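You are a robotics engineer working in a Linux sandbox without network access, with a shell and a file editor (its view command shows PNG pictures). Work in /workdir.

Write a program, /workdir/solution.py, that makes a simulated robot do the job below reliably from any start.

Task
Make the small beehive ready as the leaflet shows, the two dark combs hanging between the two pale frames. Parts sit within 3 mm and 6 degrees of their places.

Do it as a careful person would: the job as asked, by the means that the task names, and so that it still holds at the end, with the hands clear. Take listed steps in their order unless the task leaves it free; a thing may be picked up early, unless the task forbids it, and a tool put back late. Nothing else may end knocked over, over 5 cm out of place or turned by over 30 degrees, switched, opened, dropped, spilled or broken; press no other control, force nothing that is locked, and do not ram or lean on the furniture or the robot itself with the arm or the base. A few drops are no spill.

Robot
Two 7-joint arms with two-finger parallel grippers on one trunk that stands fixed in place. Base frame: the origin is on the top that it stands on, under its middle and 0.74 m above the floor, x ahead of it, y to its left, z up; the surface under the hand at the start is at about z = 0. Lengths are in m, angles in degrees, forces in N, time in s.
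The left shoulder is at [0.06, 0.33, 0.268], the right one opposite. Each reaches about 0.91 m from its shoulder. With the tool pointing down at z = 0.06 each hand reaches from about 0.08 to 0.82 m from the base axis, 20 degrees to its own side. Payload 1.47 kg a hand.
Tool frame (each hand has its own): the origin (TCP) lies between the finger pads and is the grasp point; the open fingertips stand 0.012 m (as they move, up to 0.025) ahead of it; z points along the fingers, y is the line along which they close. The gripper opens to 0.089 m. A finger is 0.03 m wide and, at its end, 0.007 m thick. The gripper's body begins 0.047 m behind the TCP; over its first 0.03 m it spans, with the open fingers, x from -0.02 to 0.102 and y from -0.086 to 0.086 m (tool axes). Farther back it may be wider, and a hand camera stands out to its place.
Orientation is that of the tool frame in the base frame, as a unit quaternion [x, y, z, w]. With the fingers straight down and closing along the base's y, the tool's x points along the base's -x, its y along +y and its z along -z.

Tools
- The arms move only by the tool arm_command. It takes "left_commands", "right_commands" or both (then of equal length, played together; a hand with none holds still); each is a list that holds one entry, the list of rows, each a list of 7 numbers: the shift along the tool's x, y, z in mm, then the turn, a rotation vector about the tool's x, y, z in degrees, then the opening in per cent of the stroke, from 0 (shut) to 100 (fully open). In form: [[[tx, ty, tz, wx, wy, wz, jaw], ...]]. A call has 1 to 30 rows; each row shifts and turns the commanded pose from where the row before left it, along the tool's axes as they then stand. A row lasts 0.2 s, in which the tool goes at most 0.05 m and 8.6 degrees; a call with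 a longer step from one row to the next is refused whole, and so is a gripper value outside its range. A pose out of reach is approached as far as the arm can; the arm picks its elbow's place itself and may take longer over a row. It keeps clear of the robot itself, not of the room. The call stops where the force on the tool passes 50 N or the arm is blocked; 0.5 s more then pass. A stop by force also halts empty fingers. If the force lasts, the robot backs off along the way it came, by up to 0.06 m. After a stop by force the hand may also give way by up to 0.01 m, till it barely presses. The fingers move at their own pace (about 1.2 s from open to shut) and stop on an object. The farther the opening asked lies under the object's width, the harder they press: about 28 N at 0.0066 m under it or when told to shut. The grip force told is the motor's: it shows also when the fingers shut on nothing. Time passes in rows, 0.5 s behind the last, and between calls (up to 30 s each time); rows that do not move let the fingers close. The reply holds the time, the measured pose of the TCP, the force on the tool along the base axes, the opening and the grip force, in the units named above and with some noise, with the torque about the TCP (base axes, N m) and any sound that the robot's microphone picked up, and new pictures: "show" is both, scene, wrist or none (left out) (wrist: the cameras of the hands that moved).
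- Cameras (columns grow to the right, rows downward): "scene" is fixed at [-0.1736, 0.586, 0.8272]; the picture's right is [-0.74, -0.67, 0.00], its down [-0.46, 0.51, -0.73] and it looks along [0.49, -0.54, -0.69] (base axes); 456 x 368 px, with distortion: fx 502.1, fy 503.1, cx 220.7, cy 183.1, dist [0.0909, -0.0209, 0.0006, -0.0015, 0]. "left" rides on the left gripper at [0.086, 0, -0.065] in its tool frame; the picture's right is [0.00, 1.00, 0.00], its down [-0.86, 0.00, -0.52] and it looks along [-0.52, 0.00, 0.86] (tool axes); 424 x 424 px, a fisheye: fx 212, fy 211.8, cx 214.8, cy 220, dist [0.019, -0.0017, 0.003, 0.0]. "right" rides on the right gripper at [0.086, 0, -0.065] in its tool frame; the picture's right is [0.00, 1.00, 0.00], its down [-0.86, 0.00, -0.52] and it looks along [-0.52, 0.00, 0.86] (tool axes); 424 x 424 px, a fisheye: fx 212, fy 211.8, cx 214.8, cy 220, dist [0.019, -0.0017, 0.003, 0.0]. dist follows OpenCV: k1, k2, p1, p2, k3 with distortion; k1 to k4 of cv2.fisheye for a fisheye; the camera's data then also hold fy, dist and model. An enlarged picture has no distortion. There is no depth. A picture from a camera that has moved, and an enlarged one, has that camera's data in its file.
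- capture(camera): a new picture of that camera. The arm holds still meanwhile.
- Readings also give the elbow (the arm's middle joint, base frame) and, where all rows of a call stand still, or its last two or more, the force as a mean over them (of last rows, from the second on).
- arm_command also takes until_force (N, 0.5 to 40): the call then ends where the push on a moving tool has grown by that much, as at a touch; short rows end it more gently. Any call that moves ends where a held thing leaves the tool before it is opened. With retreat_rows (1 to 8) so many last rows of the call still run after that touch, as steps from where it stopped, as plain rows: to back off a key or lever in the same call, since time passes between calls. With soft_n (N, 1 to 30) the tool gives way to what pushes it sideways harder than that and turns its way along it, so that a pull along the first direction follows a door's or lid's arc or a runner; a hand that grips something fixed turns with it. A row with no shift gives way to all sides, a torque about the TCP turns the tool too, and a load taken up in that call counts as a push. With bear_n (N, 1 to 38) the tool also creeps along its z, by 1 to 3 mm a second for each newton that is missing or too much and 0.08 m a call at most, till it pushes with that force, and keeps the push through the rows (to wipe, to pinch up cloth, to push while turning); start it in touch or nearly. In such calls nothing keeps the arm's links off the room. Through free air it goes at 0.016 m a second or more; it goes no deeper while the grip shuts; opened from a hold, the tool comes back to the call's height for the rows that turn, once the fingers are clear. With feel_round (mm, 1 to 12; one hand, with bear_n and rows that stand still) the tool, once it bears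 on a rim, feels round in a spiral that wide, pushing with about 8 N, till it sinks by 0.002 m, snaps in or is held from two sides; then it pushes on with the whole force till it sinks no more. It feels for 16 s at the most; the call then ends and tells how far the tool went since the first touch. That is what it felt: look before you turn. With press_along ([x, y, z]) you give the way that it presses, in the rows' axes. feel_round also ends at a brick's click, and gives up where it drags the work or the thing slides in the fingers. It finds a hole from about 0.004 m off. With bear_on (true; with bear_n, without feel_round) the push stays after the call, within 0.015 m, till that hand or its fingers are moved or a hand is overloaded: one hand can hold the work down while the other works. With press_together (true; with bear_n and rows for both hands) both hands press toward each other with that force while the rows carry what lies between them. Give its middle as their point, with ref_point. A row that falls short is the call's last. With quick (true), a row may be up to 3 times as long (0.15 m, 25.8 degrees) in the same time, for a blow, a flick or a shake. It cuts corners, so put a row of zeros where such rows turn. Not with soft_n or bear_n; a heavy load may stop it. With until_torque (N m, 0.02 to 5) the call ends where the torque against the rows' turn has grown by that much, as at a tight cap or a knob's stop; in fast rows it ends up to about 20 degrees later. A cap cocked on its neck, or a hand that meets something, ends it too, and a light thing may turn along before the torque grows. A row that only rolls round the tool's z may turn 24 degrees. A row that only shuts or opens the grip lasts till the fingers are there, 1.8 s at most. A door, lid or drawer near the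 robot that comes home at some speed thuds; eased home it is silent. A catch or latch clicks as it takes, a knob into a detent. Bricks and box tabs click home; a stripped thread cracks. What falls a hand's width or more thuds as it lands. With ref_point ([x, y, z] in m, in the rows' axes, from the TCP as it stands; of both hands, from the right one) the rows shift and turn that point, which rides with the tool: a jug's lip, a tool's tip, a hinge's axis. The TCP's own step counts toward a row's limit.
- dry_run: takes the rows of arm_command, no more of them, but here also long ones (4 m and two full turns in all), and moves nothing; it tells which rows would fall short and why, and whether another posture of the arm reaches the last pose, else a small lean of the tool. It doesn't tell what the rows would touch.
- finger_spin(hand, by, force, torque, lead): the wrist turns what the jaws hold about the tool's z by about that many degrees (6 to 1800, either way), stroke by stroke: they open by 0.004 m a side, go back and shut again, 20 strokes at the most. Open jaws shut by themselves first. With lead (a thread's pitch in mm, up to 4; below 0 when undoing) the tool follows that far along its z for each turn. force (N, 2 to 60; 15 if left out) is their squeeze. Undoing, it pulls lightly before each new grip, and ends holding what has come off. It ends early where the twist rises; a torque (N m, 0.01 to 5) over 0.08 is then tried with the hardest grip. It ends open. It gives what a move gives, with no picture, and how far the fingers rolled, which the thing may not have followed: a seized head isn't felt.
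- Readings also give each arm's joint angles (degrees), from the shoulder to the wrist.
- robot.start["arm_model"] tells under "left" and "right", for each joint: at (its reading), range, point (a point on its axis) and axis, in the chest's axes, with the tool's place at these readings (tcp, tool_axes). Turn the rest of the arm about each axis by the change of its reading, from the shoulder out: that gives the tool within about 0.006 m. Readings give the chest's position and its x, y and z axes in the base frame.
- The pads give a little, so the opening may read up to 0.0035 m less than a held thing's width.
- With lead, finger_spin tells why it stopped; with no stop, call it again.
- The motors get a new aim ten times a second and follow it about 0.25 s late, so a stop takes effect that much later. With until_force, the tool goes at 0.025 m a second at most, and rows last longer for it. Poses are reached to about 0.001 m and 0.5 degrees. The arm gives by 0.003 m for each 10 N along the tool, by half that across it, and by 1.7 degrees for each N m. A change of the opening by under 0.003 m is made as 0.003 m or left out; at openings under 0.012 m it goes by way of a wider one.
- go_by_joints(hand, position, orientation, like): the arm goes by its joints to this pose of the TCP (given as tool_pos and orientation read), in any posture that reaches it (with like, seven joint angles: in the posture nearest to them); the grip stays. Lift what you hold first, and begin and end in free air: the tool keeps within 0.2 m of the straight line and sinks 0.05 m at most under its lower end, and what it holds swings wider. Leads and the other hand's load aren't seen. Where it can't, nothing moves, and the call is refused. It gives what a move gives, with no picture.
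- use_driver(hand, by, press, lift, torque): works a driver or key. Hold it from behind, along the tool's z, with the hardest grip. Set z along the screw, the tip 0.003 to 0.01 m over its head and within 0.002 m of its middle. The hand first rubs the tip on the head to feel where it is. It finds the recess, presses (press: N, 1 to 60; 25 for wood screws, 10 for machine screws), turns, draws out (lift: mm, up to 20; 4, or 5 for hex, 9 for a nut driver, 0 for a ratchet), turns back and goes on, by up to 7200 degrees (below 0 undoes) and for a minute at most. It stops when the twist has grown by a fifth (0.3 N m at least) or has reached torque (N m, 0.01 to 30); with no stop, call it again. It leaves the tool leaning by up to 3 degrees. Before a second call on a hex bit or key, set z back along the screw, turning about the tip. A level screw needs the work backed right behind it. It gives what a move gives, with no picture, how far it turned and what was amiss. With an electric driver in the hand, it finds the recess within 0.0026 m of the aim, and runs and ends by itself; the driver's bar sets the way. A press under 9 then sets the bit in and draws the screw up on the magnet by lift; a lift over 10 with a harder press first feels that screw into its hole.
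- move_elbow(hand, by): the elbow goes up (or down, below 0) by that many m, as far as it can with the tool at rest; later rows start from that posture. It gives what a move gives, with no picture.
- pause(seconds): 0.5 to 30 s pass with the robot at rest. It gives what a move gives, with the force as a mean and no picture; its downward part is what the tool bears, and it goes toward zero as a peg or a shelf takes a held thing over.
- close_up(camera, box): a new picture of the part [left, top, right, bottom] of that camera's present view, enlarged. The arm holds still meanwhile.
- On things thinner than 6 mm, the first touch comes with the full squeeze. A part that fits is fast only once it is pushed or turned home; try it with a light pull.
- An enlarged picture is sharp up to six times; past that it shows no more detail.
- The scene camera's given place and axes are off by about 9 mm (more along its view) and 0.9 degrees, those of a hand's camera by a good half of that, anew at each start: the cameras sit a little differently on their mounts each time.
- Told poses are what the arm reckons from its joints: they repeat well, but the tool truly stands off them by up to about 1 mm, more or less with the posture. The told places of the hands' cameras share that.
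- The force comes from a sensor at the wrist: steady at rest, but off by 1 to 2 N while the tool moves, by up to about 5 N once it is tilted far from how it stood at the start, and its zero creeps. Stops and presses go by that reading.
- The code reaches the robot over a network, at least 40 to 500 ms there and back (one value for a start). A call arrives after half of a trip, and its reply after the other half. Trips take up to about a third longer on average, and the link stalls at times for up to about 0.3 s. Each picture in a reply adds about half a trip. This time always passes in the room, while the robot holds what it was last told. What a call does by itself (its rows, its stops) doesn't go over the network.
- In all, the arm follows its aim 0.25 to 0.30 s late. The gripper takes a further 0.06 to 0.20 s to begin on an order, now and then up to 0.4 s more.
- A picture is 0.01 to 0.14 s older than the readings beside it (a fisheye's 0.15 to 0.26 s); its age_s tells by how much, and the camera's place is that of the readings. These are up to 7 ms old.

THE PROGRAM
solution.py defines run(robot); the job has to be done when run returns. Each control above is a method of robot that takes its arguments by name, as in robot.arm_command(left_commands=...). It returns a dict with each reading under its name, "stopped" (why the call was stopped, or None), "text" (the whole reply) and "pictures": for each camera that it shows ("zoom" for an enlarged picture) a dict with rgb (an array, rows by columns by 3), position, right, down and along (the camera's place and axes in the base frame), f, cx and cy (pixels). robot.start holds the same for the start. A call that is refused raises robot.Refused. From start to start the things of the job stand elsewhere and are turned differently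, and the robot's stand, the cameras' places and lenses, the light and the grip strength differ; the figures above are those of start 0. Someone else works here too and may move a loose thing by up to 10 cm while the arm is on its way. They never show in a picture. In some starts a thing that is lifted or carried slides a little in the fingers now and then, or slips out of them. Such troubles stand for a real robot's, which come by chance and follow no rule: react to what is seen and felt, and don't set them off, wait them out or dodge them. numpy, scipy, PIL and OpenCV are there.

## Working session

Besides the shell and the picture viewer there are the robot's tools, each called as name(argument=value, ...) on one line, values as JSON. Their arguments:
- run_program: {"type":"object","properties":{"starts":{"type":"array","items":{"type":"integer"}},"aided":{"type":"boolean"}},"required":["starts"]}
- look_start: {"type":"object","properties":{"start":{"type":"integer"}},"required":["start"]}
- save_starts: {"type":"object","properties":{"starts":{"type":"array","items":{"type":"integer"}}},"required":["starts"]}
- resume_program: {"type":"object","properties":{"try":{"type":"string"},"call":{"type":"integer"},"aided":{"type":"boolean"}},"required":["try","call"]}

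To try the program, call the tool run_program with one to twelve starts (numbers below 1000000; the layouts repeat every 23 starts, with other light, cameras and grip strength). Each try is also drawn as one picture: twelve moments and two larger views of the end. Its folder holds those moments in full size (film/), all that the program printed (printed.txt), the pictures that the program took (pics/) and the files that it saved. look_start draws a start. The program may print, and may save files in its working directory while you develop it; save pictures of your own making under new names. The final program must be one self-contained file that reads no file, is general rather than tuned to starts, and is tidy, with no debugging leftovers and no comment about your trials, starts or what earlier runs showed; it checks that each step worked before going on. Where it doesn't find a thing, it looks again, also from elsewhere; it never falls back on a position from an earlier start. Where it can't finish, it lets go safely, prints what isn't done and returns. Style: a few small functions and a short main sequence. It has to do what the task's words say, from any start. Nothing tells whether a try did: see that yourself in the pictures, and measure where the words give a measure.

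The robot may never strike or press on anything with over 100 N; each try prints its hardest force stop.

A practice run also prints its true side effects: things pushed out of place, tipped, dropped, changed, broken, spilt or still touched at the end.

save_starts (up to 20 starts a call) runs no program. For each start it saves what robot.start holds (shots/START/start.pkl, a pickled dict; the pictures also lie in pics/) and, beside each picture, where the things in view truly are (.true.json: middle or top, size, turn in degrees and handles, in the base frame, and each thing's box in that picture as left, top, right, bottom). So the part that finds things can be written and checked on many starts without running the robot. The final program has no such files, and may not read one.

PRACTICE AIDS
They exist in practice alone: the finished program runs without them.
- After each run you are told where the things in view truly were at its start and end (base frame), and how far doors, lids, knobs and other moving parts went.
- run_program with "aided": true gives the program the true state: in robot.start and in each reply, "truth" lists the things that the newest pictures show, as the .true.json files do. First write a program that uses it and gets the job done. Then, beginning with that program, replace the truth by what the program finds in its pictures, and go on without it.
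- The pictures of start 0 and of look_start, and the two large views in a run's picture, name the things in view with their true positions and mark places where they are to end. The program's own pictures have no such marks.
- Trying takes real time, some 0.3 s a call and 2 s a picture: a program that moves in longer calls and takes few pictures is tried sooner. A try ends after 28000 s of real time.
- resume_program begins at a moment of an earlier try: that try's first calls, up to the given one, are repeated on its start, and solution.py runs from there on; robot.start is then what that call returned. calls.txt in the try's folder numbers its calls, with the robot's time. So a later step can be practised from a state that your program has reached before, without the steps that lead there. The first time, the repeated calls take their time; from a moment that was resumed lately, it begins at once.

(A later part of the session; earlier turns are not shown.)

```bash
cd /workdir/dev; awk '$1>138 && $1<330' ../runs/034_start120/log.txt | grep -v -E "^ *[0-9.]+ +[lr] go .* (399|400)\.[0-9] " | grep -v -E "fit#[0-9]+ |fit.*(roof|crown|trough|slide|cage|float|bung|stocked)" | cut -c1-190 | head -70
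```

```text
 138.7 fit#33* queen excluder [19] share 0.74 d [ 0.  -0.2 -0.  -0.1  0.1  0.1] at [283.7 165.5  11.5 -86.    0.1  -0.2] 
 138.7 fit#35* queen excluder [19] share 0.74 d [ 0.1 -0.2 -0.  -0.1  0.1  0.1] at [283.8 165.5  11.5 -86.    0.1  -0.2] 
 138.7 fit#37* queen excluder [18, 19] share 0.78 d [ 0.1  0.1 -0.2  0.1 -0.1  0. ] at [284.  165.6  11.3 -86.    0.1  -0.1] 
 138.7 fit#39* queen excluder [18, 19] share 0.78 d [ 0.1  0.1 -0.2  0.1 -0.1  0. ] at [284.  165.6  11.3 -86.    0.1  -0.1] 
 140.4     r ar 1  [ 284.3  165.2  134.3 -175.8   -0.1  179.9] gap 14.0 F [0.4 0.3 0.3]  
 142.9     r ar 8 4 [ 284.   165.3  109.7 -175.8   -0.1  179.9] gap 14.0 F [0.1 0.2 0. ]  
 144.1     r ar 1  [ 284.   165.4  109.8 -176.3   -0.1  179.9] gap 4.9 F [0.1 0.4 0.1]  
 146.2     r ar 7  [ 284.1  165.1  133.5 -176.3   -0.1  179.9] gap 4.9 F [ 0.1  0.  -0.5]  
 149.6     r ar 10  [ 283.8  166.6  253.6 -176.3   -0.1  179.9] gap 4.9 F [ 0.   0.  -0.2]  
 153.5     r go 0  [ 343.6 -134.   265.3    0.5   -0.1 -179.9] gap 4.9 F [ 0.3 -0.1 -0.4] [ 34 -26   1 136   0  70  34] 
 154.6 fit#41* hive [20] share 0.76 d [-0.2 -0.3 -0.1  0.   0.   0.1] at [ 333.4 -192.1   -0.1   90.5    0.     0. ] 
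 154.6 fit#43* hive [20] share 0.76 d [-0.3 -0.4 -0.1  0.   0.   0.1] at [ 333.4 -192.1   -0.2   90.5    0.     0. ] 
 156.0     r ar 1  [ 333.5 -143.3  253.3    0.5   -0.1 -179.9] gap 4.9 F [ 0.  -0.3 -0.8]  
 157.2 fit#45* hive [21] share 0.78 d [0.2 0.2 0.2 0.  0.  0. ] at [ 333.7 -191.9    0.    90.5    0.     0. ] 
 157.2 fit#47* hive [21] share 0.78 d [0.2 0.2 0.2 0.  0.  0. ] at [ 333.7 -191.9    0.    90.5    0.     0. ] 
 157.2 fit#49* queen excluder [20, 21] share 0.40 d [ 0.1 -0.2 -0.1  0.5 -0.2 -0. ] at [ 333.3 -143.6  154.5   90.4    0.3    0.1] 
 157.2 fit#51* queen excluder [20, 21] share 0.63 d [ -1.5  -0.1 -10.    0.5  -4.2   0. ] at [ 329.  -143.8  144.8   90.5    0.4    4.1] 
 158.9     r ar 1  [ 329.8 -144.1  253.2    0.4   -4.2 -179.7] gap 4.9 F [ 0.3 -0.2 -0.7]  
 161.2     r ar 8 5 [ 330.  -144.6  223.3    0.6   -4.1 -179.6] gap 4.9 F [-0.1  0.   0.4]  STOP row 8 (right hand): touch
 161.2 TROUBLE it met something
 163.1     r ar 6  [ 330.3 -144.   247.4    0.6   -4.1 -179.6] gap 4.9 F [ 0.  -0.3 -0.7]  
 164.1     r ar 2  [ 330.  -144.   263.8    0.6   -4.1 -179.7] gap 4.9 F [-0.1  0.3 -0.7]  
 166.2     r go 0  [ 437.6 -483.6  345.4    0.5   -1.4  178.4] gap 4.9 F [ 0.2  0.1 -0.7] [-22 -15   0 114  -1  79 -22] 
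 187.2     l go 0  [410.3 405.3 422.   -0.1  -0.2 179.8] gap 88.7 F [ 0.   0.5 -0.1] [-12 -20   0 105   0  95 -12] 
 198.0     r go 0  [ 419.5 -370.3  400.     0.    -0.1  179.9] gap 4.9 F [ 0.4  0.  -0.7] [ -6 -21   0 109   0  91  -6] 
 208.3     r go 0  [ 408.9 -406.2  422.     0.    -0.1  179.9] gap 4.9 F [ 0.4  0.  -0.6] [-13 -20   0 105   0  95 -12] 
 211.2 fit#53* hive [31, 30, 29, 26] share 0.70 d [ 0.   0.2 -0.3  0.   0.  -0. ] at [ 333.7 -191.7   -0.3   90.5    0.     0. ] 
 211.2 fit#55* hive [31, 30, 29, 26] share 0.70 d [ 0.   0.2 -0.3  0.   0.  -0. ] at [ 333.7 -191.7   -0.3   90.5    0.     0. ] 
 221.6     r go 0  [ 444.4 -486.5  348.2    0.1   -1.6  179.7] gap 4.9 F [ 0.6 -0.2 -0.8] [-16 -14  -5 112  -1  80 -21] 
 224.3     r go 0  [ 340.6 -134.4  275.4    0.7   -4.1 -179.5] gap 4.9 F [ 0.2 -0.1 -0.2] [ 34 -30   1 138  -1  68  36] 
 225.4 fit#97* hive [32] share 0.80 d [-0.4 -0.1  0.3  0.   0.   0.1] at [ 333.3 -191.9   -0.    90.6    0.     0. ] 
 225.4 fit#99* hive [32] share 0.79 d [-0.4 -0.1  0.3  0.   0.   0.1] at [ 333.3 -191.9   -0.1   90.6    0.     0. ] 
 226.9     r ar 1  [ 330.9 -144.5  262.6    0.7   -4.1 -179.5] gap 4.9 F [ 0.4  0.4 -0.4]  
 228.0 fit#101* hive [33] share 0.77 d [ 0.   0.1  0.1  0.   0.  -0.1] at [ 333.3 -191.8    0.    90.5    0.     0. ] 
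 228.0 fit#103* hive [33] share 0.77 d [ 0.   0.1  0.1  0.   0.  -0.1] at [ 333.3 -191.8    0.    90.5    0.     0. ] 
 228.0 fit#105* queen excluder [32, 33] share 0.52 d [-0.1 -0.  -0.   0.3  0.2  0. ] at [ 334.2 -144.4  154.5   90.7    0.3   -0. ] 
 228.0 fit#107* queen excluder [32, 33] share 0.69 d [ 0.1 -0.1 -5.1  0.4  4.3 -0.1] at [ 340.7 -144.3  149.8   90.6    0.4   -4.1] 
 229.7     r ar 1  [ 331.2 -144.   263.7    0.3   -0.  -178.9] gap 4.9 F [ 0.5  0.3 -0.6]  
 230.5     r ar 1  [ 330.7 -145.3  263.3    0.3   -0.  -179. ] gap 4.9 F [ 0.3  0.3 -0.5]  
 231.3     r ar 1  [ 332.2 -144.4  263.9    0.3   -0.  -179. ] gap 4.9 F [ 0.3 -0.1 -0.2]  
 234.1     r ar 9 5 [ 332.8 -144.2  226.3    0.3    0.1 -179. ] gap 4.9 F [0.3 0.4 0.6]  STOP row 9 (right hand): touch
 234.1 TROUBLE it met something
 235.9     r ar 6  [ 332.2 -145.   250.1    0.3   -0.  -179. ] gap 4.9 F [ 0.1  0.3 -0.5]  
 236.9     r ar 2  [ 331.9 -144.5  268.6    0.3   -0.  -179. ] gap 4.9 F [ 0.3 -0.1 -0.7]  
 238.9     r go 0  [ 437.8 -488.1  346.1    0.1   -0.5 -179.7] gap 4.9 F [ 0.   0.2 -0.7] [-22 -14  -1 112   0  81 -23] 
 262.4     l go 0  [459.2 368.1 409.3   0.    0.  179.9] gap 88.7 F [-0.2  0.3 -0.1] [ -6 -13   0 101   0  92  -6] 
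 286.0     r go 0  [ 458.4 -368.5  410.6    0.2    0.1 -179.7] gap 4.9 F [ 0.4  0.1 -0.4] [ -6 -13   0 100   0  93  -6] 
 288.2 fit#109* hive [41, 43, 38, 42] share 0.67 d [ 0.2 -0.  -0.5  0.   0.  -0.1] at [ 333.5 -191.8   -0.4   90.4    0.     0. ] 
 288.2 fit#111* hive [41, 43, 38, 42] share 0.67 d [ 0.2 -0.  -0.5  0.   0.  -0.1] at [ 333.5 -191.8   -0.5   90.5    0.     0. ] 
 298.7     r go 0  [ 442.6 -489.6  348.5    0.4   -1.  -177.9] gap 4.9 F [ 0.  -0.1 -0.6] [-15 -12  -8 110   1  82 -23] 
 300.6     r go 0  [ 341.1 -135.5  279.6    0.7   -0.  -178.7] gap 4.9 F [ 0.5 -0.2 -0.5] [ 33 -27   1 134   1  72  33] 
 301.7 fit#153* hive [44] share 0.78 d [-0.1  0.1  0.6  0.   0.   0.1] at [ 333.5 -191.8    0.2   90.5    0.     0. ] 
 301.7 fit#155* hive [44] share 0.79 d [-0.1  0.1  0.6  0.   0.   0.1] at [ 333.4 -191.8    0.2   90.5    0.     0. ] 
 303.9     r ar 1  [ 332.1 -144.3  268.1    0.6   -0.  -178.7] gap 4.9 F [ 0.1  0.  -0.3]  
 305.1 fit#157* hive [45] share 0.78 d [ 0.1 -0.2  0.1  0.   0.  -0. ] at [ 333.5 -192.     0.3   90.5    0.     0. ] 
 305.1 fit#159* hive [45] share 0.78 d [ 0.1 -0.2  0.1  0.   0.  -0. ] at [ 333.6 -192.     0.3   90.5    0.     0. ] 
 305.1 fit#161* queen excluder [44, 45] share 0.70 d [ 0.5 -0.1 -0.6  0.3 -1.  -0. ] at [ 331.5 -143.6  154.    90.5   -0.     0.9] 
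 305.1 fit#163* queen excluder [44, 45] share 0.79 d [ 2.8 -0.  -6.4  0.3 -0.4 -0.1] at [ 330.2 -143.5  148.3   90.5   -0.     0.3] 
 306.8     r ar 1  [ 334.  -145.1  267.9    0.6   -0.  -178.7] gap 4.9 F [ 0.1  0.  -0.4]  
 307.7     r ar 1  [ 335.1 -145.2  268.8    0.6   -0.  -178.7] gap 4.9 F [ 0.2 -0.3 -0.6]  
 309.9     r ar 8 5 [ 335.4 -144.7  228.7    0.6   -0.  -178.9] gap 4.9 F [ 0.7 -0.2 -0.6]  
 311.0 fit#165* hive [46] share 0.74 d [-0.1 -0.   0.1  0.   0.  -0. ] at [ 333.5 -192.     0.3   90.5    0.     0. ] 
 311.0 fit#167* hive [46] share 0.75 d [-0.1 -0.   0.1  0.   0.  -0. ] at [ 333.5 -192.     0.3   90.5    0.     0. ] 
 311.0 fit#169* queen excluder [46] share 0.78 d [ 0.3  0.2 -0.  -0.1  0.3 -0. ] at [ 333.9 -144.   109.2   90.5   -0.1    0. ] 
 311.0 fit#171* queen excluder [46] share 0.84 d [ 0.   0.3  0.5 -0.   0.7  0. ] at [ 334.9 -144.   109.7   90.5   -0.1   -0.3] 
 312.7     r ar 1  [ 334.3 -144.3  225.9    0.6   -0.6 -179. ] gap 4.9 F [ 0.4 -0.1 -0.5]  
 313.5     r ar 1  [ 334.5 -144.9  225.4    0.6   -0.  -178.7] gap 4.9 F [ 0.6  0.  -0.6]  
 316.6     r ar 12 3 [ 334.6 -144.8  207.3    0.6   -0.  -178.7] gap 4.9 F [ 0.2 -0.1 -0.4]  
 320.2     r ar 15 5 [ 334.4 -144.7  137.4    0.6   -0.  -178.7] gap 4.9 F [ 0.3 -0.1 -0.1]  
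 322.6     r ar 15 3 [ 334.8 -144.5  131.8    0.6   -0.1 -178.7] gap 4.9 F [ 0.  -0.2  0.6]  STOP row 9 (right hand): touch
```

```bash
cd /workdir; ls; wc -l src/*; ls dev; free -m
```

```text
dev
old
pics
runs
shots
solution.py
src
start0
  171 src/a_geometry.py
   92 src/b_models.py
  479 src/c_vision.py
  170 src/d_arm.py
  282 src/e_plan.py
  496 src/f_job.py
 1690 total
acc.py
att.py
ba.py
bench.py
build.py
calib0.py
calib1.py
calib2.py
calib3.py
cmp.py
col.py
core.py
data.py
debug_tail.py
dims.py
drop2_tail.py
drop3_tail.py
drop_tail.py
drops.py
dump.py
ed.py
ev.py
false.pkl
layouts.py
lg
lib0.py
lib1.py
logs.py
m_grip.py
m_hive.py
m_left.py
m_right.py
mont.py
p1.py
py
rep.py
sl.py
summ.py
sv.py
t1.py
t2.py
t_all.py
t_cal.py
t_cal2.py
t_col.py
t_crown.py
t_det.py
t_dr.py
t_f63.py
t_false.py
t_fr.py
t_h2.py
t_held.py
t_hunt.py
t_ik.py
t_ik2.py
t_ik3.py
t_l20.py
t_off.py
t_pl2.py
t_pl3.py
t_plan.py
t_rel.py
t_sl2.py
t_sl3.py
t_slide.py
t_slip.py
t_top.py
t_v.py
t_v2.py
tune.py
tune2.py
two
vis.py
               total        used        free      shared  buff/cache   available
Mem:            3984         389        3072          13         764        3595
Swap:              0           0           0
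```

```bash
cd /workdir; cat src/a_geometry.py src/b_models.py
```

```text
"""Assemble the small beehive in the order of its leaflet.

Every thing is a small solid model. It is found by its colours in the hand cameras' pictures
and then fitted to their edges. Lengths are in mm, angles in degrees, poses are 4 x 4 matrices.
"""
from contextlib import suppress
from functools import cached_property, lru_cache
from itertools import cycle, islice, permutations, product

import cv2
import numpy as np
from scipy.optimize import least_squares
from scipy.spatial import ConvexHull
from scipy.spatial.transform import Rotation

inv = np.linalg.inv
norm = np.linalg.norm


# ---------------------------------------------------------------- geometry

def pose(position=(0, 0, 0), axes=np.eye(3)):
    T = np.tile(np.eye(4), (*np.shape(position)[:-1], 1, 1))
    T[..., :3, :3], T[..., :3, 3] = axes, position
    return T


def shift(x=0, y=0, z=0):
    return pose((x, y, z))


def twist(step):
    """The pose of a shift and a rotation vector."""
    return pose(step[..., :3], Rotation.from_rotvec(step[..., 3:], degrees=True).as_matrix())


def turn(axis, angle):
    return twist(angle * np.eye(6)[3 + "xyz".index(axis)])


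def between(A, B):
    """The shift and the rotation vector that lead from A to B, in A's axes."""
    T = inv(A) @ B
    return np.r_[T[:3, 3], Rotation.from_matrix(T[:3, :3]).as_rotvec(degrees=True)]


def wrap(angle, period):
    return (angle + period / 2) % period - period / 2


def apply(T, points):
    """Points moved by a pose, or by each of several."""
    return np.asarray(points) @ T[..., :3, :3].swapaxes(-1, -2) + (T[:3, 3] if T.ndim == 2 else T[:, None, :3, 3])


def box(x, y, z, colour=None, edges="tbs", T=np.eye(4)):
    """A block between limits (one number means plus and minus). Of its top, bottom and side
    edges those named show in pictures; colour is that of its top."""
    (x0, x1), (y0, y1) = (sorted(v) if np.ndim(v) else (-v, v) for v in (x, y))
    return np.array([[x0, y0], [x1, y0], [x1, y1], [x0, y1]], float), z, colour, edges, T


def disc(radius, z, colour=None, edges="tbs", x=0, y=0):
    angles = np.linspace(0, 2 * np.pi, 20, endpoint=False)
    return np.c_[np.cos(angles), np.sin(angles)] * radius + (x, y), z, colour, edges, np.eye(4)


class Shape:
    """A set of upright prisms: their planes, and points along their edges. It looks the same
    when turned by period, lies in one of the poses rests, and shows patches from above."""

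    def __init__(self, *solids, density=2, period=360, rests=(np.eye(4),), patches=None):
        self.solids, self.period, self.rests, self.patches = solids, period, rests, {}
        for outline, (_, top), colour, _, _ in patches or solids:
            if colour:
                self.patches.setdefault((colour, top), []).append(outline)
        planes, samples = [], []
        up = np.array([0, 0, 1.0])
        for outline, (z0, z1), _, edges, T in solids:
            R = T[:3, :3]
            low, high = (np.c_[outline, np.full(len(outline), z)] for z in (z0, z1))
            sides = np.roll(low, -1, 0) - low
            normals = np.cross(sides, up) / norm(sides, axis=1)[:, None]
            planes.append(np.r_[np.c_[normals, -(normals * low).sum(1)],
                                [[*up, -z1], [*-up, z0]]] @ inv(T))
            for i, normal in enumerate(normals):
                for kind, first, way, other in (("t", high[i], sides[i], up),
                                                ("b", low[i], sides[i], -up),
                                                ("s", low[i], high[i] - low[i], normals[i - 1])):
                    count = max(1, round(density * np.sqrt(norm(way))))
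                    samples += [[*apply(T, first + way * (k + 0.5) / count), *R @ way / norm(way),
                                 *R @ normal, *R @ other, (kind in edges) * norm(way) / count] for k in range(count)]
        self.first = np.cumsum([0] + [len(p) for p in planes[:-1]])
        self.planes = np.concatenate(planes)
        self.points, self.ways, self.left, self.right, shown = np.hsplit(np.array(samples), [3, 6, 9, 12])
        self.shown = shown[:, 0]    # the length of visible edge that each point stands for
        self.low, self.high = self.points.min(0), self.points.max(0)
        self.middle = (self.low + self.high) / 2
        self.radius = norm(self.high - self.middle)

    @cached_property
    def skin(self):
        """Some points just under the surface."""
        points = np.random.default_rng(0).uniform(self.low, self.high, (20000, 3))
        return points[abs(self.distance(points) + 1.5) < 1][:80]

    def heights(self, points):
        return points @ self.planes[:, :3].T + self.planes[:, 3]

    def distance(self, points):
        """About how far each point lies outside."""
        return np.maximum.reduceat(self.heights(points), self.first, axis=1).min(1)

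    def hides(self, eye, points):
        """How much of the way from each point to the eye lies behind the shape's front."""
        here, there = self.heights(points) + 0.2, self.heights(eye) + 0.2
        part = here / (here - there + 1e-9)
        enter = np.maximum.reduceat(np.where(here > there, part, 0), self.first, axis=1)
        leave = np.minimum.reduceat(np.where(here <= there, part, 1), self.first, axis=1)
        return (leave * (np.maximum(enter, 0) < leave)).max(1, initial=0)

    def facing(self, eyes, which=slice(None)):
        """Whether edge points face each eye; of round sides only the outline does."""
        left, right = (eyes @ n[which].T > (self.points * n)[which].sum(1) for n in (self.left, self.right))
        sharp = (self.left * self.right)[which].sum(1) < 0.5
        return (self.shown[which] > 0) & np.where(sharp, left | right, left != right)


class Thing:
    """A shape at a pose. It moves with its carrier, if it has one."""

    def __init__(self, name, shape, local=None, carrier=None):
        self.name, self.shape, self.local, self.carrier, self.last_seen = name, shape, local, carrier, None

    @property
    def T(self):
        return self.carrier.T @ self.local if self.carrier else self.local

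    @T.setter
    def T(self, T):
        self.local = inv(self.carrier.T) @ T if self.carrier else T

    @property
    def known(self):
        return self.local is not None and getattr(self.carrier, "known", True)

    def lose(self):
        self.last_seen, self.local, self.carrier = self.middle, None, None

    def rest_on(self, carrier):
        T, self.carrier = self.T, carrier
        self.T = T

    @property
    def middle(self):
        return apply(self.T, self.shape.middle)

    @property
    def points(self):
        return apply(self.T, self.shape.points)

    def hides(self, eye, points):
        back = inv(self.T)
        return self.shape.hides(apply(back, eye), apply(back, points))

    def distance(self, points):
        return self.shape.distance(apply(inv(self.T), points))

    def distance_to_box(self, points):
        local = apply(inv(self.T), points)
        return np.maximum(local - self.shape.high, self.shape.low - local).max(1)

# ---------------------------------------------------------------- the things

SIDES = (1, -1)
ROUND = 18      # the period of round things
FRAME_PLACES = (23, -13, -49, -85)
HOLDER_PLACES = (100, 60, 20, -20)

HIVE = Shape(
    *[solid for s in SIDES for solid in (
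        box(123, (s * 62.2, s * 68), (12.5, 120), "green"),
        box((s * 117.3, s * 123), 62.2, (12.5, 120), "green"),
        box((s * 107.2, s * 117.3), 58.1, (12, 112)),
        box(117.3, (s * 58.1, s * 62.2), (12, 112)),
        box(107.2, (s * 52.2, s * 58.1), (12, 100.5)),
        *[box(x, (s * 52.3, s * 57.7), (100.5, 106.8))
          for x in ((33.3, 107), (-2.7, 12.5), (-38.7, -23.5), (-74.7, -59.5), (-107, -95.5))],
        *[box(x, (s * 46.5, s * 52.2), (12, 99.5)) for x in ((39.9, 44.7), (51.3, 56.1))],
        box((-40 + s * 26.3, -40 + s * 32), (-76.5, -68), (11.5, 49.5)),
        box((-40 + s * 19.1, -40 + s * 26.3), (-76.5, -73.7), (11.5, 49.5)))],
    box(123, 68, (0, 12.5), edges="s"),
    box((-80, 0), (-97, -68), (0, 11.5)), density=1.5)

HOLDER = Shape(
    box(120, 63.7, (0, 12)),
    *[solid for s in SIDES for solid in (
        box((-44, 120), (s * 50.5, s * 62), (86, 96)),
        *[box((x - 5, x + 5), (s * 50.5, s * 62), (12, 86), edges="") for x in (-39, 115)],
        *[box((x - 3, x + 3), (s * 50.5, s * 63), (96, 101), edges="") for x in (-40, 0, 40, 80)],
        *[box((x + s * 3.6, x + s * 8.3), 19.7, (12, 34)) for x in (-104.8, -67.5)])], density=1.5)
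COMB, FOUNDATION = (
    Shape(box(8.9, 56.6, (78.6, 88)), box(7.8, 41, (0, 7)), *[box(7.8, (s * 41, s * 48), (0, 78.6)) for s in SIDES],
          box(wax, 41, (7, 78.6)), period=180) for wax in (9.9, 1))
EXCLUDER = Shape(box(2.4, 43.3, (0, 98.3), "metal", "t"),
                 *[box(2.4, (s * 43.8, s * 51), (0, 98.3)) for s in SIDES], period=180)
TROUGH = Shape(
    *[solid for s in SIDES for solid in (
        box((s * 20.7, s * 23.4), 50, (0, 69.7)),
        box(20.7, (s * 47.3, s * 50), (0, 69.7), edges="t"))],
    box(20.4, 2.4, (2, 96.6)), box(23.4, 50, (0, 2.3), edges="b"),
    period=180, patches=[box(19, (s * 5, s * 45), (0, 66), "shade") for s in SIDES])
FLOAT = Shape(box(18.9, 18.9, (0, 10.3), "cork"), disc(6, (10.3, 89.5)), disc(5, (89.5, 90.5), "cork", "t"),
              period=90)
ON_KNOB = shift(z=5) @ turn("x", 71) @ shift(0, 9, -30)
ON_LEDGE = shift(z=17) @ turn("x", 88) @ shift(z=-30)
SLIDE = Shape(box(24.95, (-3.45, 0), (0, 59.9)), box(6.8, (-17.7, -3.45), (38.6, 58.8)),
              *[box((x - 1.25, x + 1.25), (-3.46, -3.45), (5.2, 23.6)) for x in np.arange(-2.5, 3) * 5.65],
              rests=(ON_KNOB, ON_LEDGE), patches=[box(25, 28, (0, 13), "yellow")])
CROWN = Shape(box(116, 61, (0, 6.65), "pale"), box((9.2, 24.4), 39.6, (6.65, 22.2)),
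              disc(14.3, (6.65, 6.66), edges="t", x=81.6), disc(7.9, (6.65, 6.66), edges="t", x=-31.2))
BUNG = Shape(disc(12.1, (0, 6.4)), disc(18.2, (6.4, 18.5)), disc(16.2, (18.5, 20.5), "cork", "t"),
             density=1, period=ROUND)
CAGE = Shape(disc(6.8, (0, 39.7)), disc(12.1, (39.7, 51.9)), disc(10.1, (51.9, 54), "yellow", "t"),
             density=1, period=ROUND)
ROOF = Shape(box(134.4, 79, (35, 38.3), "metal"), box(133, 78, (0, 35)), box(58.4, 9.5, (38.3, 56.3), "red"),
             period=180)
CAGE_STAND = Shape(box(18, 52, (0, 8), "pale cork"), disc(12, (8, 50), y=-35))
LEAFLET = Shape(
    box(210, (0, 3), (0, 297), T=shift(y=-96) @ turn("x", -27)),
    box(210, (3, 40), (22, 297), edges="", T=shift(y=-96) @ turn("x", -27)),
    box(210, (0, 96), (0, 150), edges=""), density=1.5,
    patches=[box(210, (-96, -90), (0, 6), "paper"),
             *[box((s * 202, s * 210), (z / 2 - 116, z / 2 - 76), (0, z), "paper") for s in SIDES for z in (45, 120)]])
STAND = Shape(*[disc(radius, z, x=60, y=330 * s) for s in SIDES for radius, z in ((64, (0, 180)), (75, (180, 340)))],
              disc(52, (0, 70)), box((-120, 64), 34, (0, 105)), box((-80, 20), 20, (105, 350)), density=0.7)
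RESTING_ARM = Shape(disc(110, (150, 640), x=24), density=0.5)     # the room that the other arm keeps from it


def stocked_holder(places, with_excluder):
    """The holder with frames at these places."""
    return Shape(*HOLDER.solids, *[box((-70, -65), 51, (12, 110))] * with_excluder,
                 *[box((x - 9.5, x + 9.5), 57, (96, 106), "comb pale") for x in places],
                 *[box((x - 4, x + 4), 48, (18, 96), edges="") for x in places], density=1.5)


def fingertip(gap):
    """How far the fingertips stand ahead of the tool's origin."""
    return np.sqrt(55 ** 2 - (gap / 2 - 9) ** 2) - 30


@lru_cache(maxsize=None)
def fingers_shape(gap):
    tip, half = fingertip(gap), gap / 2
    return Shape(*[solid for s in SIDES for solid in (
        box(15, (s * half, s * (half + 7)), (tip - 40, tip)),
        box(8, (s * half, s * (half + 14)), (tip - 42, tip - 9)),
        box(15, (s * half, s * (half + 30)), (-47, tip - 42)),
        box(15, (s * half, s * (half + 52)), (-75, tip - 58)))], box((-20, 30), 50, (-100, -47)), density=1)


WRIST = Shape(box(37, 50, (-150, -100)), box((-56, -30), 17, (-122, -80)), disc(46, (-300, -150)),
              box((30, 115), 15, (-125, -90)), box((76, 115), 15, (-100, -62)), density=0.8)
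```

```bash
cd /workdir; cat src/c_vision.py
```

```text
# ---------------------------------------------------------------- seeing

# Red, green and blue as multiples of the table's, and how much the tint may differ from that.
COLOURS = {
    "green": ((0.62, 0.85, 0.83), (0.45, 0.11, 0.10)),
    "yellow": ((1.37, 1.23, 0.58), (0.35, 0.12, 0.22)),
    "comb": ((1.37, 0.81, 0.62), (0.30, 0.13, 0.10)),
    "red": ((1.04, 0.51, 0.49), (0.30, 0.18, 0.10)),
    "pale": ((1.45, 1.40, 1.19), (0.17, 0.08, 0.06)),
    "cork": ((1.07, 0.93, 0.72), (0.22, 0.06, 0.07)),
    "metal": ((0.92, 0.99, 1.10), (0.30, 0.05, 0.05)),
    "shade": ((0.41, 0.42, 0.43), (0.30, 0.06, 0.07)),
    "wax": ((1.15, 1.05, 0.66), (0.25, 0.08, 0.10)),
    "brood": ((0.62, 0.42, 0.30), (0.30, 0.12, 0.12)),
    "white": ((1.45, 1.52, 1.62), (0.18, 0.04, 0.04)),
    "paper": ((1.20, 1.23, 1.30), (0.30, 0.04, 0.04)),
}
CELL = 3
GRID = np.stack(np.meshgrid(np.arange(-90, 800, CELL), np.arange(-960, 880, CELL), [0],
                            indexing="ij"), -1)[:, :, 0]


def sample(image, pixels):
    return cv2.remap(image, pixels.astype(np.float32), None, cv2.INTER_LINEAR,
                     borderMode=cv2.BORDER_REPLICATE)


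def strength_of(slope):
    return np.clip(slope / 0.05 - 0.25, 0, 1)


def direction(across):
    """Which of eight directions is nearest to each of these."""
    return np.rint(np.arctan2(across[:, 1], across[:, 0]) * 8 / np.pi).astype(int) % 8


class Camera:
    """What is learnt of a hand camera: how it truly sits, and how it sees the table."""

    def __init__(self):
        self.mount, self.table = np.eye(4), None

    def tint(self, rgb):
        """Brightness, red over green and green over blue, as logarithms against the table."""
        logs = np.log((np.minimum(rgb, 255) / self.table + 0.1) / 1.1)
        return np.float32(logs @ [[1 / 3, 1, 0], [1 / 3, -1, 1], [1 / 3, 0, -1]])


class View:
    """One picture, with the hand as it then stood."""

    def __init__(self, picture, camera, hand):
        self.rgb, self.camera, self.hand = picture["rgb"], camera, hand
        axes = np.transpose([picture[k] for k in ("right", "down", "along")])
        self.told = pose(np.multiply(picture["position"], 1000), Rotation.from_matrix(axes).as_matrix())
        self.fisheye = picture["dist"] if picture.get("model") == "fisheye" else None
        self.focal = np.array([picture["f"], picture.get("fy", picture["f"])])
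        self.centre = np.array([picture["cx"], picture["cy"]]) - 0.5

    @property
    def T(self):
        return self.told @ self.camera.mount

    def carried(self, hand):
        """The picture as if taken where the hand is now, to measure what the hand holds."""
        self.told, self.hand = hand.T @ inv(self.hand.T) @ self.told, hand
        return self

    @cached_property
    def tint(self):
        return self.camera.tint(cv2.GaussianBlur(np.float32(self.rgb), (0, 0), 0.7))

    @cached_property
    def ridges(self):
        """The strength of the picture's edges, for each of eight directions."""
        down, right = np.gradient(self.tint * np.float32((1, 1.5, 1.5)), axis=(0, 1))
        pixels, layers = np.indices(self.rgb.shape[:2])[::-1].transpose(1, 2, 0), []
        for angle in np.arange(8) * np.pi / 8:
            way = np.float32([np.cos(angle), np.sin(angle)])
            slope, other = (norm(right * a + down * b, axis=2) for a, b in (way, way[::-1] * (-1, 1)))
            peak = (slope > sample(slope, pixels - way)) & (slope >= sample(slope, pixels + way))
            layers.append(strength_of(slope) * (peak & (other < 0.6 * slope)))
        return np.dstack(layers)

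    def nearness(self, blur):
        """How near each pixel is to an edge of each direction."""
        return np.minimum(cv2.GaussianBlur(self.ridges, (0, 0), blur) * 2.5 * blur, 1)

    def surprise(self, blur):
        """The nearness, less what is usual round there."""
        near = self.nearness(blur)
        return np.float16(near - cv2.GaussianBlur(near, (0, 0), 20) - 0.05)

    def likeness(self, colours, leeway=1):
        """How much each pixel looks like one of the colours named."""
        apart = [(self.tint - self.camera.tint(self.camera.table * ratio)) / spread / leeway
                 for ratio, spread in map(COLOURS.get, colours.split())]
        return np.float32(np.exp(-0.5 * np.square(apart).sum(-1).min(0)))

    def project(self, points):
        local = apply(inv(self.T), points)
        flat, depth = local[..., :2], local[..., 2:]
        if self.fisheye is None:
            return self.centre + self.focal * flat / np.maximum(depth, 1)
        off = norm(flat, axis=-1, keepdims=True) + 1e-9
        angle = np.arctan2(off, depth)
        bent = angle * np.polyval([*self.fisheye[::-1], 1], angle ** 2)
        return self.centre + self.focal * flat * bent / off

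    def backdrop(self, things):
        """For each pixel, which thing it should show (0 for none, 1 for the hand) and how far away."""
        size = self.rgb.shape[1::-1]
        flat = (np.dstack(np.meshgrid(*[np.arange(1.5, n, 4) for n in size])) - self.centre) / self.focal
        off = norm(flat, axis=2, keepdims=True) + 1e-9
        angle = np.arctan(off) if self.fisheye is None else off / np.polyval([*self.fisheye[::-1], 1], off ** 2)
        far = apply(self.T, 2000 * np.dstack([flat / off * np.sin(angle), np.cos(angle)]).reshape(-1, 3))
        hidden = np.array([np.zeros(len(far)), *[thing.hides(self.T[:3, 3], far) for thing in (self.hand, *things)]])
        return [cv2.resize(image.reshape(flat.shape[:2]), size, interpolation=cv2.INTER_NEAREST)
                for image in (np.uint8(hidden.argmax(0)), np.float32(2000 - 2000 * hidden.max(0)))]

    def inside(self, pixels):
        middle = (np.array(self.rgb.shape[1::-1]) - 1) / 2
        inside = (abs(pixels - middle) < middle - 3).all(-1)
        if self.fisheye is not None:
            inside &= norm(pixels - self.centre, axis=-1) < 1.09 * self.focal[0]
        return inside

    def index(self, pixels):
        """The nearest row and column."""
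        return tuple(np.rint(pixels[..., 1 - i]).astype(int).clip(0, self.rgb.shape[i] - 1) for i in (0, 1))

    def sees(self, points, depth):
        """Whether points lie in front of the backdrop, and the index of their pixels."""
        pixels = self.project(points)
        index = self.index(pixels)
        return self.inside(pixels) & (norm(points - self.T[:3, 3], axis=1) < depth[index] + 5), index

    def uncovered(self, things):
        """A mask of the pixels that show neither the hand nor one of these things,
        but for the low ones that other things may lie on or under."""
        mask = np.ones(self.rgb.shape[:2], np.float32)
        for thing in (self.hand, *things):
            for outline, heights, _, _, T in thing.shape.solids:
                if thing.shape not in (HOLDER, BUNG) or heights[1] > 20:
                    ring = np.linspace(outline, np.roll(outline, 1, 0), 4).reshape(-1, 2)
                    points = apply(thing.T @ T, [(*p, z) for p in ring for z in heights])
                    pixels = self.project(points).clip(-2000, 2000).round().astype(np.int32)
                    cv2.fillConvexPoly(mask, cv2.convexHull(pixels), 0)
        return mask


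def table_colour(views):
    """The commonest colour in the middle of the work place."""
    points = GRID[50:210:3, 200:440:3]
    pixels = np.concatenate([sample(v.rgb, at)[v.inside(at)] for v in views
                             for at in [v.project(points)]]) + 1.0
    colour = np.median(pixels, axis=0)
    for _ in range(5):
        logs = np.log(pixels / colour)
        apart = abs(logs - 0.8 * logs.mean(1, keepdims=True)).sum(1)
        colour = np.median(pixels[apart < np.median(apart)], axis=0)
    return colour


def colour_map(views, masks, colour, z):
    """How much each place at this height looks like the colour, over all views."""
    points = GRID + (0, 0, z)
    total, weights = 0, 0.1
    for view, mask in zip(views, masks):
        pixels, rays = view.project(points), view.T[:3, 3] - points
        weight = view.inside(pixels) * sample(mask, pixels) * (rays[..., 2] / norm(rays, axis=-1)) ** 6
        total = total + weight * sample(view.likeness(colour), pixels)
        weights = weights + weight
    return np.float32(total / weights)


def stencil(outlines, yaw, size):
    """A filter that answers to a colour inside the outlines and none of it just round them."""
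    image = np.zeros((2 * size + 1,) * 2, np.uint8)
    for outline in outlines:
        cells = outline @ turn("z", yaw)[:2, :2].T / CELL + size
        cv2.fillConvexPoly(image, np.int32(cells[:, ::-1] * 16), 1, shift=4)
    ring = cv2.dilate(image, np.ones((7, 7), np.uint8)) - image
    return np.float32(image / image.sum() - ring / ring.sum())


def suggest(shape, views, known, yaws):
    """The likeliest poses of a shape on the table, by its colour patches, each with its score."""
    masks = [view.uncovered(known) for view in views]
    maps = [colour_map(views, masks, *patch) for patch in shape.patches]
    size = int(shape.radius * 1.2 / CELL) + 5
    found, best = [], []
    for yaw in yaws:
        score = sum(cv2.filter2D(image, -1, stencil(outlines, yaw, size), borderType=cv2.BORDER_CONSTANT)
                    for image, outlines in zip(maps, shape.patches.values())) / len(maps)
        peaks = np.argwhere((score == cv2.dilate(score, np.ones((9, 9)))) & (score > 0.08))
        found += [(score[i, j], GRID[i, j], yaw) for i, j in peaks]
    for score, place, yaw in sorted(found, key=lambda f: -f[0]):
        if len(best) == 6 or best and score < best[0][0] / 2:
            break
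        if all(norm(place - other) > 20 or abs(wrap(yaw - turned, shape.period)) > 45 for _, other, turned in best):
            best.append((score, place, yaw))
    return [(score, shift(*place) @ turn("z", yaw) @ rest) for score, place, yaw in best for rest in shape.rests]


class Trace:
    """A thing's edge points that a view should show, and the picture's edges across them."""

    def __init__(self, thing, view, others):
        self.thing, self.view, shape = thing, view, thing.shape
        eye = view.T[:3, 3]
        seen = np.flatnonzero(shape.facing(apply(inv(thing.T), eye)))
        seen = seen[view.inside(view.project(apply(thing.T, shape.points[seen])))]
        outside = apply(thing.T, shape.points + 0.3 * (shape.left + shape.right))
        for cover in (thing, view.hand, *others):
            seen = seen[cover.hides(eye, outside[seen]) == 0]
        self.points = shape.points[seen]
        self.pixels = view.project(apply(thing.T, self.points))
        along = view.project(apply(thing.T, self.points + shape.ways[seen])) - self.pixels
        self.along = along / (norm(along, axis=1, keepdims=True) + 1e-9)
        self.across = self.along[:, ::-1] * (-1, 1)

    def offsets(self):
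        """How far across its edge each point has come since the trace was made."""
        now = self.view.project(apply(self.thing.T, self.points))
        return ((now - self.pixels) * self.across).sum(1)

    def support(self, poses, weights, blur):
        """For each pose, the weight of the points that then lie near an edge of their direction."""
        used = np.flatnonzero(weights)
        pixels = self.view.index(self.view.project(apply(poses, self.points[used])))
        return self.view.nearness(blur)[(*pixels, direction(self.across[used]))] @ weights[used]

    def edges(self, reach):
        """Strength and place of the edges along each point's normal, by half pixels."""
        steps = np.arange(-2 * reach - 2, 2 * reach + 3) / 2
        line = self.pixels[:, None] + self.across[:, None] * steps[:, None]
        tint = sum(sample(self.view.tint, line + k * self.along[:, None]) for k in (-1.5, 0, 1.5)) / 3
        slope = norm((tint[:, 2:] - tint[:, :-2]) * (1, 1.5, 1.5), axis=2)
        strength = strength_of(slope[:, 1:-1]) * (slope[:, 1:-1] >= np.maximum(slope[:, :-2], slope[:, 2:]))
        peaks = np.log(slope + 1e-6) + 1.5 * tint[:, 1:-1, 0]     # a logarithm moves edges to their dark side
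        before, here, after = peaks[:, :-2], peaks[:, 1:-1], peaks[:, 2:]
        beside = (before - after) / np.minimum(before - 2 * here + after, -1e-6) / 4
        return strength, steps[2:-2] + beside.clip(-1.5, 1.5)


def traces(thing, views, others):
    return [trace for view in views for trace in [Trace(thing, view, others)] if len(trace.points)]


def linearise(place, state, marks):
    """How the marks' offsets change with each entry of the state."""
    columns = []
    for nudge in np.eye(len(state)) * 0.01:
        place(state + nudge)
        columns.append(np.concatenate([mark.offsets() for mark in marks]) / 0.01)
    place(state)
    return np.array(columns)


def importance(slopes):
    """Weights that sum to one and favour the points which alone fix some part of the pose."""
    leverage = (slopes * np.linalg.solve(slopes @ slopes.T + 30 * np.eye(len(slopes)), slopes)).sum(0)
    return (leverage / leverage.sum() + 1 / len(leverage)) / 2


def search(marks, slopes, moves, effort):
    """The state, within about two units each way, that puts the most points on edges."""
    random = np.random.default_rng(0)
    weights = importance(slopes)
    picks = np.bincount(np.searchsorted(np.cumsum(weights), np.arange(0.002, 1, 0.005)), minlength=len(weights))
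    picks = np.split(picks, np.cumsum([len(mark.points) for mark in marks]))
    size = np.percentile(norm(slopes, axis=0), 90)
    states = np.zeros((1, 6))
    for scale, count in ((2.3, 60 * effort), (0.5, effort), (0.2, effort), (0.07, effort)):
        steps = random.uniform(-scale, scale, (count, len(states), 6))
        steps[0] = 0
        states = (states + steps).reshape(-1, 6)
        poses = moves(states)
        score = sum(mark.support(poses, pick, max(1, size * min(scale, 0.6) / 3)) for mark, pick in zip(marks, picks))
        states = states[np.argsort(0.004 * (states ** 2).sum(1) - score / 200)[:25]]
    return states[0]


def settle(marks, slopes, state, reach, firmness):
    """The step that draws the points to their nearest edges, and the share that then lies on one."""
    strength, places = (np.concatenate(a) for a in zip(*[mark.edges(reach) for mark in marks]))
    best = np.argmax(strength * np.exp(-(places / reach) ** 2), axis=1)
    strength, places = (a[np.arange(len(a)), best] for a in (strength, places))
    step = np.zeros(len(state))
    for _ in range(6):
        weights = strength / (1 + ((step @ slopes - places) / (reach / 4)) ** 2)
        step = np.linalg.solve(slopes * weights @ slopes.T + firmness * np.eye(len(state)),
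                               slopes * weights @ places - firmness * state)
    return step, strength * np.exp(-(step @ slopes - places) ** 2) @ importance(slopes)


def fit(thing, views, spread, others=(), axes=None, effort=60, camera=None):
    """Fit the thing's pose, and a camera's mount if given, to the views. The pose may be off by
    spread along and about axes (upright ones through its middle); with no effort to search, by a
    fifth of that. Gives the share of edges met, or nan if too few are in view."""
    start, axes = thing.T, shift(*thing.middle) if axes is None else axes
    mount = camera and camera.mount
    others = [other for other in others if other is not thing]

    def moves(states):
        return axes @ twist(states[..., :6] * spread) @ inv(axes) @ start

    def place(state):
        thing.T = moves(state)
        if camera:
            camera.mount = mount @ twist(state[6:] * (15, 15, 15, 2.5, 2.5, 2.5))

    state, share = np.zeros(12 if camera else 6), 0
    for reach in [0] * (effort > 0) + [3, 2, 2]:
        marks = traces(thing, views, others)
        if sum(len(mark.points) for mark in marks) < 25:
            return np.nan
        slopes = linearise(place, state, marks)
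        if reach:
            step, share = settle(marks, slopes, state, reach, 1 if effort else 25)
        else:
            step = search(marks, slopes, moves, effort)
        state = state + step
        place(state)
    return share


def nearest(views, place, count=4):
    return sorted(views, key=lambda view: norm(view.T[:2, 3] - place[:2]))[:count]


def find(thing, views, known, yaws=None):
    """Look for a thing in views from above. Gives the share of its edges met."""
    step = 5 if thing.shape.radius > 100 else 18
    best = 0, 0, None
    for score, thing.T in suggest(thing.shape, views, known, yaws or range(0, thing.shape.period, step)):
        share = fit(thing, nearest(views, thing.middle), (5, 5, 3, 0, 0, 0.6 * step), known, effort=20)
        if score * share ** 2 > best[0] and room(thing, known) > -8:
            best = score * share ** 2, share, thing.T
    _, share, thing.T = best
    return share


def calibrate(camera, hive, close, wide):
    """Learn which way round the hive stands, and how a camera sits, so that its views of the hive agree."""
    options, corners = [], hive.shape.points[::50]
    for start in [shift(z=-hive.T[2, 3]) @ hive.T @ turn("z", yaw) for yaw in (0, 180)]:
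        shares, seen = 0, []
        for view in close:
            hive.T = start
            shares += np.nan_to_num(fit(hive, [view], (7, 7, 9, 0.4, 0.4, 1), effort=300))
            seen.append(inv(view.T) @ hive.T)
        options.append((shares, start, seen))
    _, start, seen = max(options, key=lambda option: option[0])

    def misses(state):
        camera.mount, hive.T = twist(state[:6]), start @ shift(*state[6:8]) @ turn("z", state[8])
        apart = [apply(view.T @ T, corners) - apply(hive.T, corners) for view, T in zip(close, seen)]
        return np.r_[np.ravel(apart), state[:6] * (0.3, 0.3, 0.3, 4, 4, 4)]

    misses(least_squares(misses, np.zeros(9)).x)
    return fit(hive, close + wide, (10, 10, 0, 0, 0, 2.5), effort=0, camera=camera)


# ---------------------------------------------------------------- finding what has fallen

LOOKS = {COMB: "comb wax brood", FOUNDATION: "pale cork wax", EXCLUDER: "metal", TROUGH: "white paper shade",
         FLOAT: "cork", BUNG: "cork", SLIDE: "yellow", CAGE: "yellow", CROWN: "pale cork", ROOF: "metal red"}


class Evidence:
    """What views say of a thing that may lie in any way, on anything, within reach of a centre."""

    def __init__(self, shape, views, known, centre, reach):
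        self.shape, self.views, self.random, self.pitch = shape, views, np.random.default_rng(0), reach / 40
        self.low = np.maximum(centre - reach, (-np.inf, -np.inf, -2 - 1.5 * self.pitch))
        ranges = map(np.arange, self.low, np.minimum(centre + reach, (np.inf, np.inf, 220)), [self.pitch] * 3)
        grid = np.stack(np.meshgrid(*ranges, indexing="ij"), -1)
        backdrops = [view.backdrop(known) for view in views]
        self.depths, self.points, self.size = [depth for _, depth in backdrops], grid.reshape(-1, 3), grid.shape[:3]
        self.odds = np.mean([self.colour_odds(view, *backdrop) for view, backdrop in zip(views, backdrops)], axis=0)
        self.surprises = {blur: [view.surprise(blur) for view in views] for blur in (4, 1.5)}
        self.odds[self.points[:, 2] < -2] = -3
        for thing in known:
            for near in np.array_split(np.flatnonzero(thing.distance_to_box(self.points) < 0), 30):
                self.odds[near[thing.distance(self.points[near]) < -2]] = -3
        self.likely = np.maximum(self.odds + 0.1, 0.001) ** 2 / (0.1 + norm((self.points - centre)[:, :2], axis=1) / reach)
        jutting = np.min([shape.distance(shape.points + side) for side in (shape.left, shape.right)], axis=0) > 0.3
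        lengths = np.cumsum(shape.shown * jutting)
        self.rim = np.searchsorted(lengths, self.random.uniform(0, lengths[-1], 250))

    def colour_odds(self, view, behind, depth):
        """How much each point's colour speaks for the thing, against what is known to lie behind it."""
        like = view.likeness(LOOKS[self.shape], (1.6, 1.3, 1.3))
        usual = ((np.bincount(behind.flat, like.flat) + 30) / (np.bincount(behind.flat) + 600)).clip(0.05, 0.55)[behind]
        odds = like * np.log(0.55 / usual) + (1 - like) * np.log(0.45 / (1 - usual))
        seen, pixels = view.sees(self.points, depth)
        return seen * odds[pixels]

    def colours(self, poses):
        cells = np.rint((apply(poses, self.shape.skin) - self.low) / self.pitch).astype(int)
        return self.odds[np.ravel_multi_index(np.moveaxis(cells, -1, 0), self.size, "clip")].mean(-1)

    def edges(self, poses, blur):
        shape, rim, total = self.shape, self.rim, 0
        points, ahead = (apply(poses, p[rim]) for p in (shape.points, shape.points + shape.ways))
        for view, depth, surprise in zip(self.views, self.depths, self.surprises[blur]):
            used = np.nonzero(shape.facing(inv(poses)[:, :3] @ view.T[:, 3], rim))
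            along = view.project(ahead[used]) - view.project(points[used])
            seen, pixels = view.sees(points[used], depth)
            met = surprise[(*pixels, direction(along[:, ::-1] * (-1, 1)))]
            total = total + np.bincount(used[0], seen * met, len(poses))
        return total / len(self.views) / shape.facing(np.array([500, 400, 600]), rim).sum()

    def ranked(self, poses, blur):
        batches = np.array_split(poses, 1 + len(poses) // 500)
        return np.argsort(np.concatenate([-self.colours(some) - 5 * self.edges(some, blur) for some in batches]))

    def guesses(self, count=2500):
        """Poses drawn where the colours are, more than half of them lying flat on some side."""
        random, shape = self.random, self.shape
        turns = Rotation.random(count, random).as_matrix()
        hull = ConvexHull(shape.points)
        sides = hull.equations[np.argmin(turns[:, 2] @ hull.equations[:, :3].T, axis=1), :3]
        leaning = np.cross(sides, turns[:, 2]) * (random.random((count, 1)) < 0.6)
        turns = turns @ Rotation.from_rotvec(-leaning * (1 + (leaning ** 2).sum(1, keepdims=True) / 5)).as_matrix()
        places = random.choice(self.points, count, p=self.likely / self.likely.sum())
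        poses = pose(places, turns) @ pose(-random.choice(shape.skin, count))
        poses[:, 2, 3] -= np.minimum(apply(poses, shape.points[hull.vertices])[..., 2].min(1), 0)
        return poses[np.argsort(-self.colours(poses))[:count // 5]]

    def best(self):
        """The best few poses, reached from many guesses by ever smaller steps."""
        poses, shape, best = np.concatenate([self.guesses() for _ in range(40)]), self.shape, []
        poses = poses[self.ranked(poses, 4)[:600]]
        for scale in np.geomspace(12, 1.5, 14):
            steps = self.random.normal(0, scale, (16, len(poses), 6)) * np.repeat((shape.radius / 100, 1), 3)
            steps[::2, :, 2:5], steps[0] = 0, 0
            middles = pose(apply(poses, [shape.middle])[:, 0])
            tries = twist(steps.reshape(-1, 6)).reshape(16, -1, 4, 4)
            tries = (middles @ tries @ inv(middles) @ poses).reshape(-1, 4, 4)
            order = self.ranked(tries, 4 if scale > 4 else 1.5)
            firsts = np.sort(np.unique(order % len(poses), return_index=True)[1])
            poses = tries[order[firsts[:int(0.85 * len(poses))]]]
        for T in poses:
            if len(best) < 10 and all(shape.distance(apply(inv(other) @ T, shape.points)).max() > 4 for other in best):
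                best.append(T)
        return best


def footing(thing, known):
    """How far a thing's middle lies inside the points that it may rest on."""
    points = thing.points
    near = [other for other in known if other.distance_to_box(points).min() < 4]
    feet = np.concatenate([points[points[:, 2] < 4], *[a.points[b.distance(a.points) < 4]
                                                       for other in near for a, b in permutations((thing, other))]])
    return min(((feet - thing.middle) @ turn("z", yaw)[0, :3]).max(initial=-20) for yaw in range(0, 360, 20))


def overlap(*things):
    """How much of one of two things lies inside the other."""
    return max(np.mean(a.distance(apply(b.T, b.shape.skin)) < 0) for a, b in permutations(things))


def hunt(shape, views, known, centre, reach):
    """Look for a shape that may lie in any way, on anything. Gives the score and the pose of the best find."""
    evidence, thing, middle = Evidence(shape, views, known, centre, reach), Thing("", shape), pose(shape.middle)
    best = -np.inf, pose(centre)
    for T, flip in product(evidence.best(), (np.eye(4), *[turn(axis, 180) for axis in "xyz"])):
        thing.T = T @ middle @ flip @ inv(middle)
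        share = fit(thing, views, np.repeat((2, 150 / shape.radius), 3), known, effort=40)
        (colours,), (edges,) = evidence.colours(thing.T[None]), evidence.edges(thing.T[None], 1.5)
        score = (4 * min(share, 3 * edges) + colours + 2.7 * edges
                 + 0.1 * min(0, room(thing, known) + 2) + 0.06 * min(0, footing(thing, known)))
        if score > best[0] and all(overlap(thing, other) < 0.3 for other in known):
            best = score, thing.T
    return best
```

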